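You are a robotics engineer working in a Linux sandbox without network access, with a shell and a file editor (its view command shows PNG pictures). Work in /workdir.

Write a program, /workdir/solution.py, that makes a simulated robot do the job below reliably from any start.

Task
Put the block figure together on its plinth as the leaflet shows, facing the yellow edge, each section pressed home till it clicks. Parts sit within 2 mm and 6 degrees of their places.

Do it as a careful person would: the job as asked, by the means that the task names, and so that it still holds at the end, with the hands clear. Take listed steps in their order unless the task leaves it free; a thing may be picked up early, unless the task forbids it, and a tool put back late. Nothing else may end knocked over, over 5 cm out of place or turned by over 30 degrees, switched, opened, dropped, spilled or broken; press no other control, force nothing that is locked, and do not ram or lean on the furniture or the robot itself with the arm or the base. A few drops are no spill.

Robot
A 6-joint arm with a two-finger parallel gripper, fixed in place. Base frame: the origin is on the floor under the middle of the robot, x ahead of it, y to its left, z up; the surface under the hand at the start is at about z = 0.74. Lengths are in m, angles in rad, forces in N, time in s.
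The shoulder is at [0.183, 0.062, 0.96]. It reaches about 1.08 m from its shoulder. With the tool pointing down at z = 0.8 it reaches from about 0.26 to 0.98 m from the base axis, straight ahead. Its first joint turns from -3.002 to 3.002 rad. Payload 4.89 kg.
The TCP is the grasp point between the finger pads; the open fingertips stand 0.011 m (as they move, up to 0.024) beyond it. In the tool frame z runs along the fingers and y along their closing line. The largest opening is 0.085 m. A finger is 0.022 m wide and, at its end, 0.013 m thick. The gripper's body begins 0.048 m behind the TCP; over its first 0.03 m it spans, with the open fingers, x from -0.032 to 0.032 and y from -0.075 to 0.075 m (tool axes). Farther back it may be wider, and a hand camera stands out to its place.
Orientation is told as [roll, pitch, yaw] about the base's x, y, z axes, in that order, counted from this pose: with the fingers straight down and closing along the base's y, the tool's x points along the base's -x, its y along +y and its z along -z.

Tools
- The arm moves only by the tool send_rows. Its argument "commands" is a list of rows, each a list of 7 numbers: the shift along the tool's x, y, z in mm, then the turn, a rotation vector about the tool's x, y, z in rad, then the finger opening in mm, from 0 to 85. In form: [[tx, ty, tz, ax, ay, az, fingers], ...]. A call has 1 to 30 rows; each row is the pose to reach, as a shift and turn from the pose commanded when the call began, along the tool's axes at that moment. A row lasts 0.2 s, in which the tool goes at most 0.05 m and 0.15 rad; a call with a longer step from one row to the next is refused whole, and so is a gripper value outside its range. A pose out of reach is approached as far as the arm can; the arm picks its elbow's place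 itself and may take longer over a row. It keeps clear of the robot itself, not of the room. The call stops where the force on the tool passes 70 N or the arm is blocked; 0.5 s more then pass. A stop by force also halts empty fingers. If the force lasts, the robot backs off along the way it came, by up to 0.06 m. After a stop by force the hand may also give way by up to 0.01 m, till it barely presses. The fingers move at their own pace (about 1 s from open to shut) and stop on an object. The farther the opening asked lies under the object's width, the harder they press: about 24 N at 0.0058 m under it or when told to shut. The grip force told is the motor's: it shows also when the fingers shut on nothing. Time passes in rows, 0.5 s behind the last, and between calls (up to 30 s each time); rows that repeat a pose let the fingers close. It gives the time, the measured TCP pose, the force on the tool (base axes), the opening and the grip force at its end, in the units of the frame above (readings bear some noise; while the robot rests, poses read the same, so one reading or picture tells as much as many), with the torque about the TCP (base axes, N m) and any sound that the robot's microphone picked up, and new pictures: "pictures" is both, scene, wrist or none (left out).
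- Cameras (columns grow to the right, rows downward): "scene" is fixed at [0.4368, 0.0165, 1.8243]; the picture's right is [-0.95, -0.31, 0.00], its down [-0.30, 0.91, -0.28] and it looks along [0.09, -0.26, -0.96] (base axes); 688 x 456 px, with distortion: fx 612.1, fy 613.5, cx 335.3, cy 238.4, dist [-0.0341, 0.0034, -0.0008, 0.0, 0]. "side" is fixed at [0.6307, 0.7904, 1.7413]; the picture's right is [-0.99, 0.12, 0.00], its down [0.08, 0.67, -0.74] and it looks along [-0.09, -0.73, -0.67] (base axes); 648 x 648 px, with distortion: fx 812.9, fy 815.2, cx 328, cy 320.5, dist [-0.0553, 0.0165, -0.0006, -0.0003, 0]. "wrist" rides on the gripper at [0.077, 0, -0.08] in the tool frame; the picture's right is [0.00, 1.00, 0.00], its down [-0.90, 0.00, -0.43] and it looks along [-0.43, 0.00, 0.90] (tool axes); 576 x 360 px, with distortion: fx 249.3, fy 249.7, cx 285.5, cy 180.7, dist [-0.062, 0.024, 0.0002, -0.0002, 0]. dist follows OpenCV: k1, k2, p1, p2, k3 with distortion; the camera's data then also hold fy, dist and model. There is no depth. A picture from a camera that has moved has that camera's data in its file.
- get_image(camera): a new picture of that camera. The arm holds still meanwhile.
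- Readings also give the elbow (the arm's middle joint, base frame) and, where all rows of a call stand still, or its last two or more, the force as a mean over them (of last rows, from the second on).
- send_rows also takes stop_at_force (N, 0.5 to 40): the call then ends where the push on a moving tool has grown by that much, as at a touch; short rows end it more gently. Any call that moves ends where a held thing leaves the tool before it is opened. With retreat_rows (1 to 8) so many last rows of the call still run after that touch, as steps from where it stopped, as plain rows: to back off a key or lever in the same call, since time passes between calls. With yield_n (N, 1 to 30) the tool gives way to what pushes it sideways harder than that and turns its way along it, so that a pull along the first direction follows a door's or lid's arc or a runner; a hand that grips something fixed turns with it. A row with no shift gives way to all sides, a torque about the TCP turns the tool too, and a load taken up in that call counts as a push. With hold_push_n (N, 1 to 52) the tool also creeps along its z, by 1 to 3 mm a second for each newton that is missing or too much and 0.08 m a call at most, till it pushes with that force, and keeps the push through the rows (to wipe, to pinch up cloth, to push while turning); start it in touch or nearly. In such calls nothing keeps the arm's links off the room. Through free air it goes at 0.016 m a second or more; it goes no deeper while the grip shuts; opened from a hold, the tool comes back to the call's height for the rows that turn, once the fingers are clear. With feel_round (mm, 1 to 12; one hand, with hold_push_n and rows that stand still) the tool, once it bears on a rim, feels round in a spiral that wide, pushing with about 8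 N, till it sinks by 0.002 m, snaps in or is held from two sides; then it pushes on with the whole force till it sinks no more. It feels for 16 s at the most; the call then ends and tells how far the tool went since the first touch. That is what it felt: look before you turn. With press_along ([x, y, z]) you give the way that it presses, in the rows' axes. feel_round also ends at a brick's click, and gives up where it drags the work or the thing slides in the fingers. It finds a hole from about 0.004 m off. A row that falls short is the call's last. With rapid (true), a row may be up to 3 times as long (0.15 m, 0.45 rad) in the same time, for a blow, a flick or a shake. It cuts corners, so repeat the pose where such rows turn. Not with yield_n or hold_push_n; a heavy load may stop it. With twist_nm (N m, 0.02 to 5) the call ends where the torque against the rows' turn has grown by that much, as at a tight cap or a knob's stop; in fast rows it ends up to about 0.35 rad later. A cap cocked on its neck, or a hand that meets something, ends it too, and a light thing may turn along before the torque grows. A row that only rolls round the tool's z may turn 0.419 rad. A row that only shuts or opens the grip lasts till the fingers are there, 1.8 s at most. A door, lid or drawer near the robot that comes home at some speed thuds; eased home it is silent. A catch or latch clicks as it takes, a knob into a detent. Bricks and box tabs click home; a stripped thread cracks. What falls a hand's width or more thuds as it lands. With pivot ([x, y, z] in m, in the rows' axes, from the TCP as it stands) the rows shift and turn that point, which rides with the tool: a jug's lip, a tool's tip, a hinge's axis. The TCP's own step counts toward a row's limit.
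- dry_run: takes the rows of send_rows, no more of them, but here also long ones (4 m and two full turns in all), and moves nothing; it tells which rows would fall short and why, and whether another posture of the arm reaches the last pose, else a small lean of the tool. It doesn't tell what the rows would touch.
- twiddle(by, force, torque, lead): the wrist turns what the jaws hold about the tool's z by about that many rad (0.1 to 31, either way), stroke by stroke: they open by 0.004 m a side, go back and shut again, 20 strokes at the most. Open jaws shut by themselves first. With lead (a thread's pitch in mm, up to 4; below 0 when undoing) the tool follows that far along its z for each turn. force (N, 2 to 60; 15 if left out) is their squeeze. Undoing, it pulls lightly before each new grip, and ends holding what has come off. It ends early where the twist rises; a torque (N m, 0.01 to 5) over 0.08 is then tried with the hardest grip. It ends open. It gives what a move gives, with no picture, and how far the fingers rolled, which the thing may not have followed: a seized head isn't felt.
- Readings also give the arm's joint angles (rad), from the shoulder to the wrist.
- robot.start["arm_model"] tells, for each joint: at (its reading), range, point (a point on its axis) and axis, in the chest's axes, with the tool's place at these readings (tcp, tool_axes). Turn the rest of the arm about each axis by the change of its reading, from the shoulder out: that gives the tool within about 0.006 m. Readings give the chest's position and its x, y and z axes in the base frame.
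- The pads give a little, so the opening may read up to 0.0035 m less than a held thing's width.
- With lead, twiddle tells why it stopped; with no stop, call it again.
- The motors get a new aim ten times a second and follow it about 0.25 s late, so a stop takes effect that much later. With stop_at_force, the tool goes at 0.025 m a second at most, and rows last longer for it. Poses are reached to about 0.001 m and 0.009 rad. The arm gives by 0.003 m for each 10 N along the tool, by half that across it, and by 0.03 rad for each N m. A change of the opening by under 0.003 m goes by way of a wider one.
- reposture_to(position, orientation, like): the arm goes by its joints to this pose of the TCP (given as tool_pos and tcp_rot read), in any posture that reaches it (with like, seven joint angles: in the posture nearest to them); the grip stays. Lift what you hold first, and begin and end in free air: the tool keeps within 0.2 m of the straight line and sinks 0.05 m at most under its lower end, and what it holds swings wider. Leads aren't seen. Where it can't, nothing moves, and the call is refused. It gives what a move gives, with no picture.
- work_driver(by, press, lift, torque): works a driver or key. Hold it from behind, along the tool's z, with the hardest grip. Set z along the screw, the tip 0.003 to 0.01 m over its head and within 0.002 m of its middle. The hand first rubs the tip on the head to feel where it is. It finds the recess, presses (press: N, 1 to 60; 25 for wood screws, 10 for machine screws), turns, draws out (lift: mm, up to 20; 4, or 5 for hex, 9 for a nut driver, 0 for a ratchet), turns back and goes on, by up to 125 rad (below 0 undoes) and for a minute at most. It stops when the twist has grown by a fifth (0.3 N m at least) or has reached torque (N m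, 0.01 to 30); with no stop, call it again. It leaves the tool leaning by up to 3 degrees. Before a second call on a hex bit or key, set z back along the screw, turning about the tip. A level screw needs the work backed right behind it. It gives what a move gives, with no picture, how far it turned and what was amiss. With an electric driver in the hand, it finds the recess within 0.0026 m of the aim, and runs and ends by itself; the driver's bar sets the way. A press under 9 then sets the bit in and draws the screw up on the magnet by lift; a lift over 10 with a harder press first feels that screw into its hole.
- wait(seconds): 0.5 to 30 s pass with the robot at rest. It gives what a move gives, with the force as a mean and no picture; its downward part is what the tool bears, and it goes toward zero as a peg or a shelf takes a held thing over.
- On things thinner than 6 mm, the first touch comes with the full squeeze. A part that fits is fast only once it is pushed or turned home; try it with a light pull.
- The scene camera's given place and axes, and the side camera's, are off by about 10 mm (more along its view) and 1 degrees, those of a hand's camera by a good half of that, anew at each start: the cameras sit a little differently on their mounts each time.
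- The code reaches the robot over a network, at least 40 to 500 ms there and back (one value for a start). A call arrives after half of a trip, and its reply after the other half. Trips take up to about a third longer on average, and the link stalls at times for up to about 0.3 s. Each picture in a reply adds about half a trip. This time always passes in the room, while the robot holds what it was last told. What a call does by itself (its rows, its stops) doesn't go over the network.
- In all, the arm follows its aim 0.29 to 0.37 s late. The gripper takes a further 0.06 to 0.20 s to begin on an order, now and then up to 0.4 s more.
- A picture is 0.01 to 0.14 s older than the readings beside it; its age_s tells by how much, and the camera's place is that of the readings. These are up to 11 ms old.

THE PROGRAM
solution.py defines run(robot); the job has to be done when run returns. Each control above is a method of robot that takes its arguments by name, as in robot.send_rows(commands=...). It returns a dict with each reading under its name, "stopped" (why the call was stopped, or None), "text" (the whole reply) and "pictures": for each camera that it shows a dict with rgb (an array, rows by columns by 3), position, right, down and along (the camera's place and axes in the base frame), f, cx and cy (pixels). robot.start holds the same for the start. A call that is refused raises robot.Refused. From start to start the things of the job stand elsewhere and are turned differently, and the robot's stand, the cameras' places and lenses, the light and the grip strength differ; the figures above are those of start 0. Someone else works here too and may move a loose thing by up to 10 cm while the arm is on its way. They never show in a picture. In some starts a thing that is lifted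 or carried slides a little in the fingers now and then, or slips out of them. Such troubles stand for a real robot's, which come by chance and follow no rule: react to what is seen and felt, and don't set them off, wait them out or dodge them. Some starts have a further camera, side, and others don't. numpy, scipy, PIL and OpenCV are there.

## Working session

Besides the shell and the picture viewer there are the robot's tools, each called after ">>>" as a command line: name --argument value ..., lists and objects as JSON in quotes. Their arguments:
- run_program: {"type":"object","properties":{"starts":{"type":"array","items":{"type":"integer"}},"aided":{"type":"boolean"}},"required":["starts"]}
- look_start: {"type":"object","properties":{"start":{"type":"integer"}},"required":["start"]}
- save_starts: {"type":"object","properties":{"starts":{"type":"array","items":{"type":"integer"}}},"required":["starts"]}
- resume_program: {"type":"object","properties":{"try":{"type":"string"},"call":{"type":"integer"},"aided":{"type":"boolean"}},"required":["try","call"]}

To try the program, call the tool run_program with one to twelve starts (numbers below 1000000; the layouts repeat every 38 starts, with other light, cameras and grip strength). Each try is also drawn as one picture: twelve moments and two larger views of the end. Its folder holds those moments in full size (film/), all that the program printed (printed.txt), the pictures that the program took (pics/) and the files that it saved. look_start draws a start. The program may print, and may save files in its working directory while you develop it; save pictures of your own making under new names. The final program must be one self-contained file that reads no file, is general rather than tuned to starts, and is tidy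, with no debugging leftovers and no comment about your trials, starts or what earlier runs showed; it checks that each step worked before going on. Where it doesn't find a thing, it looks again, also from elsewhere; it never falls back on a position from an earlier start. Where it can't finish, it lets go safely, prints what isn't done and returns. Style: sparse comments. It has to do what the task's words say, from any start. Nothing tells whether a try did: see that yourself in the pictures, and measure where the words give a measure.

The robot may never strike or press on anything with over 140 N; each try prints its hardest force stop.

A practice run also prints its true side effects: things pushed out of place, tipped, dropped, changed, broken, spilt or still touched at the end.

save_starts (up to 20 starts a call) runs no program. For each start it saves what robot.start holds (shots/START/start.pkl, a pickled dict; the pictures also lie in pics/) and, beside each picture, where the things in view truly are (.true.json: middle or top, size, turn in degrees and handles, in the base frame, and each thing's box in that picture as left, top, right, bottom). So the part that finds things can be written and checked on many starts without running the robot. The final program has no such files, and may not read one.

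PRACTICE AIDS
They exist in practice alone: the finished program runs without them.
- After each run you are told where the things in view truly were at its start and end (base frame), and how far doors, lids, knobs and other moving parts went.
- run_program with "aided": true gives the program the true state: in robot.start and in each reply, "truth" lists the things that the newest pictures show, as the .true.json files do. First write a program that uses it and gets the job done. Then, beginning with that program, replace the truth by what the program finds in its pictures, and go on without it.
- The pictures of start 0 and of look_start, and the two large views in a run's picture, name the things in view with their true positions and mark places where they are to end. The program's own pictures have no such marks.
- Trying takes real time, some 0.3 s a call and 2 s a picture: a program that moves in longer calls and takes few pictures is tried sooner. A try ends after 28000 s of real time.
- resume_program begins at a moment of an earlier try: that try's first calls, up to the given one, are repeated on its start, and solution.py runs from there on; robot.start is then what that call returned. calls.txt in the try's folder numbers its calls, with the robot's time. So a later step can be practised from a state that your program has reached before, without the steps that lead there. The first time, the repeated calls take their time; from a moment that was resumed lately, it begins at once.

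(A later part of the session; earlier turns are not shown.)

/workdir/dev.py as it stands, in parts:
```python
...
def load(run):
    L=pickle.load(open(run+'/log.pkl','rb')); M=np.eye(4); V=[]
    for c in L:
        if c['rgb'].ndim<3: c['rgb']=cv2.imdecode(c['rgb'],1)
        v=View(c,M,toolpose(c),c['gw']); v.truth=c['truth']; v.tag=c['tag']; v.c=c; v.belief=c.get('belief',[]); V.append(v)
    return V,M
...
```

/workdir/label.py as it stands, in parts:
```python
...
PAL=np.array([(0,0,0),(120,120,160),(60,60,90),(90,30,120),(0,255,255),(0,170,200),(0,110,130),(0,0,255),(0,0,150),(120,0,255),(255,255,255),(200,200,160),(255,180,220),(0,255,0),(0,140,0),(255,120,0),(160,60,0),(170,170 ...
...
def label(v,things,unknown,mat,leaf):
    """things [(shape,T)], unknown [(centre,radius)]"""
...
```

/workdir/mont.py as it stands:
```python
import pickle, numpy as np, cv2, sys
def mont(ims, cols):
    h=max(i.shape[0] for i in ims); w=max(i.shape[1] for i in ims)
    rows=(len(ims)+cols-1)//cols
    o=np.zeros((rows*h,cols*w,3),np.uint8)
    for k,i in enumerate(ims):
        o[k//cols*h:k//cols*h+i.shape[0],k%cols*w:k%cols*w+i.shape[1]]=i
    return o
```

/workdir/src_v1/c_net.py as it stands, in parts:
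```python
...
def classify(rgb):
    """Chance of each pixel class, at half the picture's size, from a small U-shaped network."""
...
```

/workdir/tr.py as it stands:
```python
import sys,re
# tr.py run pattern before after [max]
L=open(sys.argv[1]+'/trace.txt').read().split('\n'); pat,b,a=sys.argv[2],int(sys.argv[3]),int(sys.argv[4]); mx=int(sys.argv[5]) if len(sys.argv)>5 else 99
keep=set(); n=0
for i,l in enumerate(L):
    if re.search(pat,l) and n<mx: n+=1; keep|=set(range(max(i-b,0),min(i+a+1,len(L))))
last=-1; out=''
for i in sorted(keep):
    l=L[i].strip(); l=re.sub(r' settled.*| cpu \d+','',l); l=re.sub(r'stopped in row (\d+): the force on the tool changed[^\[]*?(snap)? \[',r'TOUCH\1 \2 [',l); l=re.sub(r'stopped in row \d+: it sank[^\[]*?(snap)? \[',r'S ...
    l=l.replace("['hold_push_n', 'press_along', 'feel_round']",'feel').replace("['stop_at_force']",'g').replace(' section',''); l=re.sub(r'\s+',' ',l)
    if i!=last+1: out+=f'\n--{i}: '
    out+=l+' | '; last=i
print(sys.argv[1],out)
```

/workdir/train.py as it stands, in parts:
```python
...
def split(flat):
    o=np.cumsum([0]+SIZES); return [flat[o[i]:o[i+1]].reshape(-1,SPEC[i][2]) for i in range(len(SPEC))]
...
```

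```bash
cd /workdir && python3 tr.py runs/014_start87 'add red-boot' 0 50 1; python3 tr.py runs/014_start86 'figure was not found' 28 1 1
```

```text
runs/014_start87 
--101: > add red-booted leg t 129.8 | > pick red-booted leg t 129.8 | > inspect red-booted leg t 129.8 | pic 20 | seek red-booted leg [0.65 0.13] flat err [-1.4 0.3 0. ] yaw -69.4 tilt 90.0/90 | > choose_hold red-booted leg t 134.7 | hold [-20. -8. 1.] [0.97 0. 0.26] cam [-0.3 0. 1. ] w 48 open 62 slant 15 cost 1.65 | pic 21 | judge [0.76 0.69] | judge [0.76 0.69] | align [-0.8 -0.1 -0.3] 0.008 t 153.5 | rows 13 g t 156.9 None [0.2, 0.0, -0.4] w 0.0625 | > install red-booted leg t 160.5 | > set_down t 160.5 | > gauge t 160.5 | pic 22 | judge [0.71 0.72] | grasp [-5.4 -7.9 18.7] err [-0.6 -0.5 0.5] yaw 20.8 tilt 89.7/90 | NO WAY [ 0.578 -0.511 0.813] | rows 16 g t 170.5 TOUCH9 [-1.3, 0.4, 1.2] w 0.0481 | > let_go t 170.5 | > pick red-booted leg t 173.6 | > inspect red-booted leg t 173.6 | pic 23 | seek red-booted leg [0.63 0.16] flat err [-1. -0.5 0. ] yaw -174.0 tilt 90.0/90 | > choose_hold red-booted leg t 178.6 | hold [-17. -8. 2.] [0.97 0. 0.26] cam [-0.3 0. 1. ] w 48 open 62 slant 15 cost 1.37 | pic 24 | judge [0.73 0.69] | judge [0.73 0.7 ] | align [ 0.3 -0.3 0.6] 0.005 t 199.5 | rows 13 g t 202.8 None [-0.2, -0.7, 0.6] w 0.062 | > install red-booted leg t 206.4 | > set_down t 206.4 | > gauge t 206.4 | pic 25 | judge [0.73 0.72] | grasp [-7.7 -7.9 17. ] err [-0.2 0.1 -0.5] yaw -163.4 tilt 90.0/90 | NO WAY [ 0.58 -0.51 0.812] | rows 15 g t 219.6 TOUCH9 [-0.4, 0.5, 0.6] w 0.0479 | > let_go t 219.6 | > pick red-booted leg t 222.5 | > inspect red-booted leg t 222.5 | pic 26 | seek red-booted leg [0.64 0.1 ] flat err [-1.5 -0.9 0. ] yaw -155.7 tilt 90.0/90 | > choose_hold red-booted leg t 227.6 | hold [-22.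 0. 24.] [0.71 0. 0.71] cam [-0.7 0. 0.7] w 32 open 46 slant 45 cost 1.76 | pic 27 | judge [0.74 0.68] | judge [0.74 0.68] | align [-0.3 -0. -0. ] 0.005 t 250.2 | 
runs/014_start86 
--581: > track_figure t 897.1 | judge [0.55 0.24] | True !!err [-2.1 3.1 0.7] yaw 1.2 tilt 0.4/1 | > gauge t 901.9 | pic 99 | judge [0.37 0.75] | judge [0.44 0.77] | grasp [-9.8 -0. 71.3] !!err [ 10.4 -13.4 -38.5] yaw -0.1 tilt 11.2/4 | > track_figure t 902.8 | judge [0.34 0.16] | False !!err [-2.1 3.1 0.7] yaw 1.2 tilt 0.4/1 | > find_figure t 902.8 | pic 100 | pic 101 | > track_figure t 915.0 | judge [0.37 0.65] | False !!err [-2.1 3.1 0.7] yaw 1.2 tilt 0.4/1 | seek figure [0. 0.] flat !!err [-2.1 3.1 0.7] yaw 1.2 tilt 0.4/1 | pic 102 | > track_figure t 925.6 | judge [0.37 1.14] | False !!err [-2.1 3.1 0.7] yaw 1.2 tilt 0.4/1 | seek figure [0. 0.] flat !!err [-2.1 3.1 0.7] yaw 1.2 tilt 0.4/1 | pic 103 | > track_figure t 940.6 | judge [0.36 1.59] | False !!err [-2.1 3.1 0.7] yaw 1.2 tilt 0.4/1 | seek figure [0. 0.] flat !!err [-2.1 3.1 0.7] yaw 1.2 tilt 0.4/1 | TROUBLE the figure was not found | TROUBLE the figure was not found | 
```

```bash
cd /workdir && export OPENBLAS_NUM_THREADS=1 && cat > sp.py <<'E'
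# sp.py run:idx ... : picture with belief outline, net
from dev import *
import label
ims=[]; cache={}
for a in sys.argv[1:]:
    run,i=a.split(':'); run='runs/'+run
    if run not in cache: cache={run:pickle.load(open(run+'/log.pkl','rb'))}
    c=cache[run][int(i)]; rgb=cv2.imdecode(c['rgb'],1) if c['rgb'].ndim<3 else c['rgb']
    ims.append(np.hstack([((rgb[...,::-1]/255.)**.8*255).astype(np.uint8),cv2.resize(label.PAL[classify(rgb).argmax(-1)],None,fx=2,fy=2,interpolation=0)]))
    if len(sys.argv)>3: ims[-1]=cv2.resize(ims[-1],None,fx=.66,fy=.66,interpolation=cv2.INTER_AREA)
cv2.imwrite('v/a.png',mont(ims,2 if len(sys.argv)>3 else 1))
E
python3 tr.py runs/014_start86 'add white hand' 0 32 1; python3 sp.py 014_start79:133 014_start79:139 014_start79:39 014_start86:98 014_start86:101 014_start93:38
```

```text
runs/014_start86 
--538: > add white hand t 811.1 | > pick white hand t 811.1 | > inspect white hand t 811.1 | pic 91 | seek white hand [0.54 0.33] free !!err [-2.3 5. 6.4] yaw -2.0 tilt 14.3/17 | pic 92 | seek white hand [0.57 0.13] free !!err [-1. 2.4 2.1] yaw 0.5 tilt 12.1/17 | pic 93 | seek white hand [0.58 0.14] free err [-0.3 2.4 1.2] yaw 0.3 tilt 13.7/17 | pic 94 | seek white hand [0.58 0.13] free err [-0.3 2.1 0.6] yaw 0.5 tilt 14.7/17 | > choose_hold white hand t 837.0 | hold [ 0. 0. 31.] [ 0. 0. -1.] cam [-1. 0. 0.] w 24 open 38 slant 15 cost 0.81 | pic 95 | judge [0.64 0.73] | judge [0.58 0.7 ] | align [-0. 0.4 -0.2] 0.007 t 847.4 | rows 13 g t 850.8 None [0.0, -0.5, 0.9] w 0.0377 | > install white hand t 853.9 | > gauge t 860.0 | pic 96 | judge [0.41 0.68] | judge [0.42 0.71] | grasp [ 4.4 0. 34.3] !!err [-1.6 2.4 -2.3] yaw 0.5 tilt 3.3/1 | > track_figure t 861.0 | judge [0.57 0.12] | True err [-1.2 0.7 0.7] yaw -1.2 tilt 0.4/1 | align [ 0.3 0.7 -0.7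] 0.006 t 867.4 | rows 8 g t 869.6 TOUCH7 [-0.6, 0.9, 0.7] w 0.0243 | rows 5 feel t 886.9 None [-0.5, 0.8, 8.5] w 0.0243 [-0.0017, 0.0016, -0.0002] | > gauge t 890.6 | pic 97 | judge [0.35 0.71] | 
```

View /workdir/v/a.png

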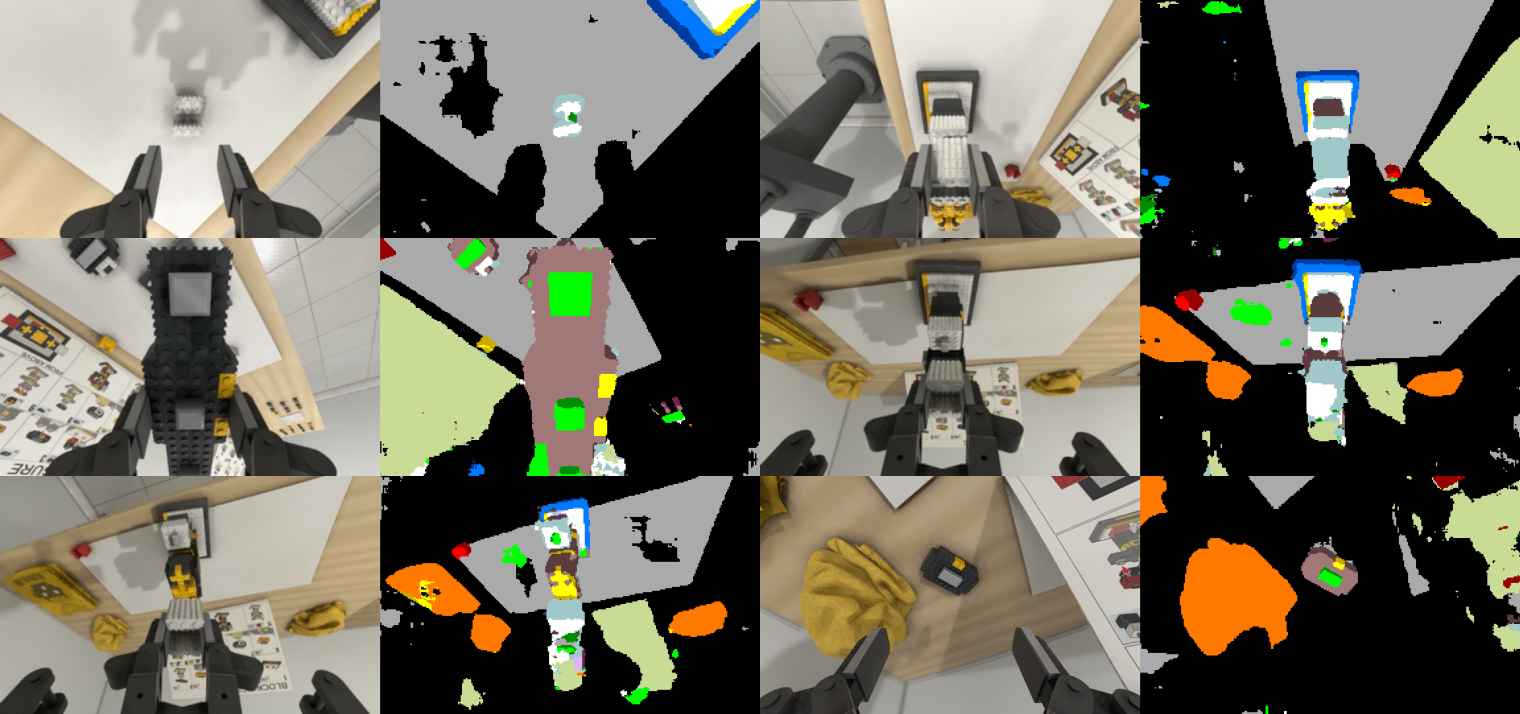

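```bash
cd /workdir; cat l0.log | tail -20; ps aux | grep python | head; wc -l src/*; cat build.py; cat src/a_geom.py
```

```text
agent     4888  0.0  0.0   4320  2680 ?        S    13:29   0:00 grep python
   273 src/a_geom.py
   120 src/b_view.py
    31 src/c_net.py
   166 src/d_fit.py
   184 src/e_scene.py
   104 src/f_arm.py
   268 src/g_plan.py
   397 src/h_build.py
   491 src/x_weights.py
  2034 total
import glob,sys
s=''.join(open(f).read() for f in sorted(glob.glob('/workdir/src/[a-w]_*.py')))+open('/workdir/src/x_weights.py').read()
if len(sys.argv)>1: s+=open('/workdir/shim.py').read()
for f in sys.argv[2:]: s+=open(f).read()
open('/workdir/solution.py','w').write(s); compile(s,'solution.py','exec'); print(len(s))
"""Builds the block figure on its plinth, section by section, guided by the wrist camera."""
import base64
import collections
import contextlib
import functools
import itertools
import zlib

import cv2
import numpy as np
from scipy import ndimage
from scipy.spatial import ConvexHull, cKDTree
from scipy.spatial.transform import Rotation

MM = 0.001
DEG = np.pi / 180
TABLE = 0.74
EX, EY, EZ = np.eye(3)
TOOL_DOWN = np.diag([-1.0, 1.0, -1.0])


# ---------------------------------------------------------------- poses

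def rot(vector):
    return Rotation.from_rotvec(vector).as_matrix()


def rotvec(matrix):
    return Rotation.from_matrix(matrix[:3, :3]).as_rotvec()


def pose(place=(0, 0, 0), axes=np.eye(3)):
    T = np.eye(4)
    T[:3, :3], T[:3, 3] = axes, place
    return T


def inv(T):
    return pose(-T[:3, :3].T @ T[:3, 3], T[:3, :3].T)


def apply(T, points):
    return points @ T[:3, :3].T + T[:3, 3]


def shifted(T, by):
    return pose(T[:3, 3] + by, T[:3, :3])


def unit(v):
    return v / np.maximum(np.linalg.norm(v, axis=-1, keepdims=True), 1e-12)


def cross(a, b):
    return np.array([a[1] * b[2] - a[2] * b[1], a[2] * b[0] - a[0] * b[2], a[0] * b[1] - a[1] * b[0]])


def wrap(angle):
    return (angle + np.pi) % (2 * np.pi) - np.pi


def heading_of(way):
    return np.arctan2(way[1], way[0])


def angle_between(A, B):
    return np.arccos(np.clip((np.trace(A[:3, :3].T @ B[:3, :3]) - 1) / 2, -1, 1))


def lean(T):
    return np.arccos(np.clip(T[2, 2], -1, 1))


def blend(A, B, s):
    turn = rot(rotvec(inv(A) @ B) * s)
    return pose(A[:3, 3] + s * (B[:3, 3] - A[:3, 3]), A[:3, :3] @ turn)


def grid(*axes):
    return np.stack(np.meshgrid(*axes, indexing='ij'), -1).reshape(-1, len(axes))


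def turn_onto(a, b):
    """The least rotation that takes one unit vector to another."""
    axis = cross(a, b)
    return rot((unit(axis) if axis @ axis > 1e-12 else EX) * np.arccos(np.clip(a @ b, -1, 1)))


def entry(boxes, origin, rays):
    """Distance along each ray to the first of the boxes (inf if none), and the axis of the face it meets."""
    step = np.moveaxis(1 / np.where(np.abs(rays) < 1e-9, 1e-9, rays), -1, 0).copy()
    best, axis = np.full(rays.shape[:-1], np.inf), np.zeros(rays.shape[:-1], int)
    for box in boxes:
        ends = [[(side[k] - origin[..., k]) * step[k] for side in box] for k in range(3)]
        near, far = [np.minimum(*e) for e in ends], [np.maximum(*e) for e in ends]
        t = np.maximum(np.maximum(near[0], near[1]), near[2])
        hit = (t < np.minimum(np.minimum(far[0], far[1]), np.minimum(far[2], best))) & (t > 0)
        best, axis = np.where(hit, t, best), np.where(hit, np.where(t == near[0], 0, 1 + (t != near[1])), axis)
    return best, axis


def box_distance(boxes, points):
    """Distance from each point to the nearest of the boxes, below 0 inside."""
    out = np.abs(points[:, None] - boxes.mean(1)) - (boxes[:, 1] - boxes[:, 0]) / 2
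    return (np.sqrt(np.sum(np.maximum(out, 0) ** 2, -1)) + np.minimum(out.max(-1), 0)).min(1)


# ---------------------------------------------------------------- the kit

OTHER, BLACK, YELLOW, RED, WHITE, PEG, BASE, FELT, PAPER, CLOTH = range(10)
FACES = np.array([1, 3, 3, 3, 3, 2, 2, 1, 1, 1])
FIRST = np.cumsum(FACES) - FACES
COLOUR = np.repeat(np.arange(len(FACES)), FACES)
PEG_HEIGHT = 9.6


def face_class(colour, axis, sign):
    """Pixel class of a face: its colour and, for the bricks, whether it is a top, a side or an underside."""
    return FIRST[colour] + np.minimum(np.where(axis == 2, 1 - sign, 1).astype(int), FACES[colour] - 1)


def block(colour, width, depth, z0, z1, x=0, y=0):
    return colour, np.array([[x - width / 2, y - depth / 2, z0], [x + width / 2, y + depth / 2, z1]]) * MM


def pair(colour, width, depth, z0, z1, x, y=0):
    return [block(colour, width, depth, z0, z1, s * x, y) for s in (-1, 1)]


def peg(width, depth, z, x=0):
    return block(PEG, width, depth, z, z + PEG_HEIGHT, x)


class Shape:
    """A section made of blocks: x to the right, y to its back, z up from the middle of its socket."""

    def __init__(self, solids, paint=(), turns=1):
        self.boxes = np.array([box for _, box in solids])
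        self.low, self.high = self.boxes[:, 0].min(0), self.boxes[:, 1].max(0)
        self.centre = (self.low + self.high) / 2
        self.radius = np.linalg.norm(self.high - self.low) / 2
        self.corners = np.concatenate([grid(*box.T) for box in self.boxes])
        self.twins = [pose(axes=rot(EZ * 2 * np.pi * k / turns)) for k in range(turns)]
        blocks = [*solids, *paint]
        self.cuts = [np.unique(np.round([box[:, k] for _, box in blocks], 6)) for k in range(3)]
        self.cells = np.full([len(c) + 1 for c in self.cuts], -1)
        for colour, box in blocks:
            self.cells[tuple(slice(*np.searchsorted(c, box[:, k] + 1e-5)) for k, c in enumerate(self.cuts))] = colour
        self._sample()

    def colour_at(self, points):
        return self.cells[tuple(np.searchsorted(c, points[..., k]) for k, c in enumerate(self.cuts))]

    def _sample(self):
        """Spreads points over the faces, and along the lines where a face or its colour ends."""
        faces, edges = [], []
        spacing = np.clip(self.radius / 6, 4 * MM, 8 * MM) if self.radius < 0.1 else 0.025
        for cell in np.argwhere(self.cells >= 0):
            colour = self.cells[tuple(cell)]
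            low, high = np.array([c[i - 1:i + 1] for c, i in zip(self.cuts, cell)]).T

            def spread(fixed, pitch):
                counts = [1 if k in fixed else max(1, round((high[k] - low[k]) / pitch)) for k in range(3)]
                return grid(*[[(high if fixed[k] > 0 else low)[k]] if k in fixed
                              else low[k] + (high[k] - low[k]) * (np.arange(n) + 0.5) / n for k, n in enumerate(counts)])

            for axis, sign in itertools.product(range(3), (-1, 1)):
                normal = sign * np.eye(3, dtype=int)[axis]
                if self.cells[tuple(cell + normal)] >= 0:
                    continue
                kind = face_class(colour, axis, sign)
                points = spread({axis: sign}, spacing)
                area = np.prod(np.delete(high - low, axis)) / len(points)
                faces += [[*p, *normal, area, kind] for p in points]
                for across, side in itertools.product(set(range(3)) - {axis}, (-1, 1)):
                    out = side * np.eye(3, dtype=int)[across]
                    if self.cells[tuple(cell + out)] != colour or self.cells[tuple(cell + out + normal)] >= 0:
                        if high[3 - axis - across] - low[3 - axis - across] > 1.5 * MM:
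                            edges += [[*p, *normal, *out, kind] for p in spread({axis: sign, across: side}, spacing / 1.6)]
        faces, edges = np.array(faces), np.array(edges)
        self.points, self.normals, self.areas, self.kinds = faces[:, :3], faces[:, 3:6], faces[:, 6], faces[:, 7].astype(int)
        self.edge_points, self.edge_normals, self.edge_outward = edges[:, :3], edges[:, 3:6], edges[:, 6:9]
        self.edge_kinds = edges[:, 9].astype(int)

    def cast(self, origin, rays):
        """Distance and pixel class where rays, in the shape's frame, meet it."""
        distance, axis = entry(self.boxes, origin, rays)
        hit = np.isfinite(distance)
        kinds = np.zeros(distance.shape, int)
        d, axis = rays[hit], axis[hit]
        sign = -np.sign(d[np.arange(len(d)), axis])
        colour = self.colour_at(origin + d * distance[hit, None] - np.eye(3)[axis] * sign[:, None] * 2e-5)
        kinds[hit] = np.where(colour >= 0, face_class(colour, axis, sign), 0)
        return np.where(kinds > 0, distance, np.inf), kinds

    def skin(self):
        return np.unique(np.round(np.concatenate([self.points, self.edge_points, self.corners]), 5), axis=0)

    def mass(self):
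        inside = grid(*[np.arange(a + MM, b, 2 * MM) for a, b in zip(self.low, self.high)])
        return inside[self.colour_at(inside) >= 0].mean(0)

    def rests(self):
        """The turns in which the shape can lie on a table, the upright one first."""
        planes = ConvexHull(self.corners).equations
        found = [-EZ]
        for *down, offset in planes:
            down = np.array(down)
            foot = self.mass - down * (self.mass @ down + offset)
            known = any((S[:3, :3] @ down) @ other > 0.99 for other in found for S in self.twins)
            if not known and (planes[:, :3] @ foot + planes[:, 3]).max() < 1e-5:
                found.append(down)
        return sorted((turn_onto(down, -EZ) for down in found), key=lambda R: -R[2, 2])

    def releases(self):
        """The turns in which the shape can be let go, the best first, each with the lean that it then comes to rest in."""
        def rights_itself(axis, angle):
            heights = [((self.mass - self.corners) @ rot(axis * a * DEG)[2]).max() for a in range(0, angle + 15, 2)]
            return np.all(np.diff(heights) > 0)

        tipped = [rot(axis * angle * DEG) for angle in (18, 32, 45) for axis in (EX, -EX, EY, -EY) if rights_itself(axis, angle)]
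        lying = {tuple((R @ S[:3, :3])[2].round(2)): R @ S[:3, :3] for R in self.rests[1:] for S in self.twins}
        return [(R, 0.0) for R in [np.eye(3), *tipped]] + [(R, lean(R)) for R in lying.values()]

    def standing(self, turn, place, level):
        """The pose with this turn that has the shape's middle over a place and its lowest point at a level."""
        origin = -turn @ self.centre + [*place[:2], 0]
        return pose([*origin[:2], level - (self.corners @ turn[2]).min()], turn)

    def middle(self, T):
        return apply(T, self.centre)

    def gap(self, A, B):
        """How far apart two poses are, as distance and angle, the shape's symmetry allowed for."""
        return np.linalg.norm(self.middle(A) - self.middle(B)), min(angle_between(A @ S, B) for S in self.twins)


def leg(colour):
    return Shape([block(colour, 32, 48, 0, 12, y=-8), block(BLACK, 32, 32, 12, 36), peg(15, 15, 36)],
                 [block(colour, 32, 32, 12, 18)])


def arm(colour, side):
    return Shape([block(BLACK, 32, 32, 0, 18), block(colour, 32, 32, 18, 42, 8 * side), peg(15, 7, 42, 8 * side)],
                 [block(BLACK, 32, 32, 18, 24, 8 * side)])


def hand(colour):
    return Shape([block(colour, 32, 24, 0, 18), *pair(colour, 8, 24, 18, 30, 12)], turns=2)


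MAT = Shape([block(FELT, 640, 310, 7, 8)], turns=2)
LEAFLET = Shape([block(PAPER, 420, 1, 0, 302)])
PLINTH = Shape([block(BASE, 128, 92, 0, 2.5), block(BASE, 139.4, 104.2, 2.5, 17.5), block(WHITE, 112, 80, 17.5, 24),
                peg(15, 15, 24, -24), peg(15, 15, 24, 24)], [block(YELLOW, 112, 8, 17.5, 24, y=-36)])
HIP = Shape([block(BLACK, 80, 32, 0, 18), block(BLACK, 64, 48, 0, 18), peg(31, 15, 18)],
            [block(YELLOW, 16, 8, 6, 18, y=-20)])
BELLY = Shape([block(YELLOW, 80, 32, 0, 18), block(YELLOW, 64, 48, 0, 18), peg(47, 15, 18)],
              [*pair(BLACK, 16, 8, 6, 12, 16, -20), *pair(BLACK, 16, 8, 6, 12, 16, 20)], turns=2)
CHEST = Shape([block(BLACK, 160, 32, 0, 24), block(BLACK, 64, 48, 0, 24), *(peg(15, 15, 24, x) for x in (-64, 0, 64))],
              pair(YELLOW, 16, 8, 12, 24, 16, -20))
NECK = Shape([block(YELLOW, 48, 32, 0, 18), peg(31, 15, 18)], turns=2)
SNOUT = Shape([block(BLACK, 64, 32, 0, 18), block(BLACK, 48, 48, 0, 18), block(WHITE, 32, 16, 0, 18, y=-24), peg(47, 15, 18)],
              [block(BLACK, 16, 8, 12, 18, y=-28)])
BROW = Shape([block(BLACK, 80, 32, 0, 24), block(BLACK, 96, 32, 12, 24), block(BLACK, 64, 48, 0, 24),
              peg(15, 15, 24), peg(7, 7, 24, -36), peg(7, 7, 24, 36)],
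             pair(YELLOW, 16, 8, 6, 18, 16, -20))
CROWN = Shape([block(YELLOW, 32, 32, 0, 18), *pair(YELLOW, 8, 8, 18, 24, 12, -12), *pair(YELLOW, 8, 8, 18, 24, 12, 12)], turns=4)
EAR = Shape([block(BLACK, 24, 24, 0, 24)], [block(YELLOW, 24, 8, 12, 24), block(YELLOW, 8, 24, 12, 24)], turns=4)
```

```bash
cd /workdir; cat src/b_view.py src/c_net.py
```

```text
# ---------------------------------------------------------------- the gripper

def tip_reach(opening):
    """How far the fingertips stand beyond the TCP; the fingers swing on an arc."""
    return np.sqrt(0.05715 ** 2 - (opening / 2 - 0.006) ** 2) - 0.033


def finger_boxes(opening):
    half, tip = opening / 2, tip_reach(opening)
    right = np.array([[[-0.011, half, tip - 0.040], [0.011, half + 0.0135, tip]],
                      [[-0.014, half + 0.001, tip - 0.052], [0.014, half + 0.019, tip - 0.039]],
                      [[-0.014, half + 0.010, tip - 0.064], [0.014, half + 0.035, tip - 0.046]],
                      [[-0.020, half / 2, -0.075], [0.020, half + 0.018, tip - 0.056]],
                      [[-0.014, 0.052, -0.075], [0.014, 0.075, -0.048]]])
    return np.concatenate([right, np.sort(right * [1, -1, 1], axis=1)])


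# ---------------------------------------------------------------- pictures

class View:
    """A picture with its camera. `mount` is the shared correction of the camera's given pose."""

    def __init__(self, picture, mount, tool=None, opening=0.0, load=()):
        self.rgb, self.mount, self.tool, self.opening, self.load = picture['rgb'], mount, tool, opening, load
        u, _, vt = np.linalg.svd(np.array([picture['right'], picture['down'], picture['along']], float).T)
        self.given = pose(picture['position'], u @ vt)
        self.focal = np.array([picture['f'], picture.get('fy', picture['f'])])
        self.middle = np.array([picture['cx'], picture['cy']])
        self.dist = np.array(picture.get('dist', np.zeros(5)), float)
        self.size = np.array(self.rgb.shape[1::-1])

    def evidence(self):
        """Support for each pixel class, 0 to 255; the right colour on another face counts in part."""
        alike = 0.65 * (COLOUR[:, None] == COLOUR) + 0.35 * np.eye(len(COLOUR))
        return (classify(self.rgb) @ (255 * alike).astype(np.float32)).astype(np.uint8)

    def support(self, pixels, kinds):
        at = np.clip((pixels - 0.5) / 2, 0, self.size // 2 - 1.001)
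        (x, y), (a, b) = np.moveaxis(at.astype(int), -1, 0), np.moveaxis(at % 1, -1, 0)
        e = self.evidence
        return ((e[y, x, kinds] * (1 - a) + e[y, x + 1, kinds] * a) * (1 - b)
                + (e[y + 1, x, kinds] * (1 - a) + e[y + 1, x + 1, kinds] * a) * b) / 255

    @property
    def camera(self):
        return self.given @ self.mount

    @property
    def eye(self):
        return self.camera[:3, 3]

    def _bend(self, x, y):
        k1, k2, p1, p2, k3 = self.dist
        r = np.minimum(x * x + y * y, 3.0)
        gain = 1 + r * (k1 + r * (k2 + r * k3))
        return x * gain + 2 * p1 * x * y + p2 * (r + 2 * x * x), y * gain + p1 * (r + 2 * y * y) + 2 * p2 * x * y

    def pixels(self, local):
        """Pixels of points in the camera's frame; those behind it land far outside."""
        z = np.maximum(local[..., 2], 1e-4)
        return np.stack(self._bend(local[..., 0] / z, local[..., 1] / z), -1) * self.focal + self.middle

    def project(self, points):
        return self.pixels(apply(inv(self.camera), points))

    def rays(self, pixels):
        aim = (pixels - self.middle) / self.focal
        flat = aim.copy()
        for _ in range(4):
            flat += aim - np.stack(self._bend(flat[..., 0], flat[..., 1]), -1)
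        return unit(np.concatenate([flat, np.ones_like(flat[..., :1])], -1)) @ self.camera[:3, :3].T

    def inside(self, pixels, margin=0):
        return ((pixels >= margin) & (pixels <= self.size - 1 - margin)).all(-1)

    def shows(self, points, margin=0):
        return self.inside(self.project(points), margin) & np.isinf(self.hand_distance(unit(points - self.eye)))

    def hand_distance(self, rays, margin=1.5 * MM):
        """Distance along rays to the fingers or what they hold."""
        distance = np.full(rays.shape[:-1], np.inf)
        if self.tool is not None:
            for boxes, T in [(finger_boxes(self.opening), self.tool), *((shape.boxes, T) for shape, T in self.load)]:
                distance = np.minimum(distance, entry(boxes + [[-margin], [margin]], apply(inv(T), self.eye), rays @ T[:3, :3])[0])
        return distance

    def trace(self, things, rays):
        """Distance, pixel class and index of the first of the things, each a (shape, pose), that rays meet."""
        distance, eye = np.full(len(rays), np.inf), self.eye
        kinds, owner = np.zeros(len(rays), int), np.full(len(rays), -1)
        for i, (shape, T) in enumerate(things):
            to = shape.middle(T) - eye
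            near = np.flatnonzero(rays @ to > np.sqrt(max(to @ to - shape.radius ** 2, 0)) - 1e-4)
            if len(near):
                d, k = shape.cast(apply(inv(T), eye), rays[near] @ T[:3, :3])
                first = d < distance[near]
                distance[near[first]], kinds[near[first]], owner[near[first]] = d[first], k[first], i
        return distance, kinds, owner

    def outline(self, shape, T, others=()):
        """The visible edge points of a shape: place in it, pixel, outward way in the picture and the two classes."""
        world = apply(T, shape.edge_points)
        sight = unit(world - self.eye)
        pixels = self.project(world)
        keep = (np.sum(sight * (shape.edge_normals @ T[:3, :3].T), 1) < -0.12) & self.inside(pixels, 3)
        local, world, pixels, kinds = shape.edge_points[keep], world[keep], pixels[keep], shape.edge_kinds[keep]
        outward = shape.edge_outward[keep] @ T[:3, :3].T
        along = unit(self.project(world + np.cross(outward, shape.edge_normals[keep] @ T[:3, :3].T) * 1e-4) - pixels)
        way = along[:, ::-1] * [1, -1]
        way *= np.sign(np.sum(way * (self.project(world + outward * 1e-4) - pixels), 1))[:, None]
        rays = self.rays(np.concatenate([pixels - 1.2 * way, pixels + 1.5 * way]))
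        distance, seen, owner = (a.reshape(2, -1) for a in self.trace([(shape, T), *others], rays))
        reach = np.linalg.norm(world - self.eye, axis=1)
        covered = (self.hand_distance(rays).reshape(2, -1) < reach - 4 * MM).any(0)
        keep = ((seen[0] == kinds) & (owner[0] == 0) & (np.abs(distance[0] - reach) < 0.04 * reach) & ~covered
                & (seen[1] != kinds) & (distance[1] > 0.96 * reach))
        return local[keep], pixels[keep], way[keep], kinds[keep], seen[1][keep]


@functools.lru_cache(None)
def network():
    numbers = np.frombuffer(zlib.decompress(base64.b85decode(WEIGHTS)), np.int8).astype(np.float32)
    ends = np.cumsum([rows * columns for rows, columns, _ in LAYERS])
    return [part.reshape(rows, columns) * np.float32(step) for part, (rows, columns, step) in zip(np.split(numbers, ends), LAYERS)]


def convolve(x, layer):
    height, width, depth = x.shape
    if len(layer) > depth + 1:
        x = np.lib.stride_tricks.sliding_window_view(np.pad(x, ((1, 1), (1, 1), (0, 0))), (3, 3, depth))
    return (x.reshape(height * width, -1) @ layer[:-1] + layer[-1]).reshape(height, width, -1)


def classify(rgb):
    """Chance of each pixel class, at half the picture's size, from a small U-shaped network."""
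    height, width = rgb.shape[:2]
    x = np.sqrt(np.pad(rgb, ((0, -height % 16), (0, -width % 16), (0, 0)), 'edge') / np.float32(255)) * 4 - np.float32(2.6)
    layers, levels = iter(network()), []
    for _ in range(4):
        x = np.concatenate([x[i::2, j::2] for i in (0, 1) for j in (0, 1)], -1)
        for _ in range(2):
            x = np.maximum(convolve(x, next(layers)), 0)
        levels.append(x)
    for level in levels[-2::-1]:
        x = np.maximum(convolve(x.repeat(2, 0).repeat(2, 1) + level, next(layers)), 0)
    x = convolve(x, next(layers))[:height // 2, :width // 2]
    x = np.exp(x - x.max(-1, keepdims=True))
    return x / x.sum(-1, keepdims=True)
```

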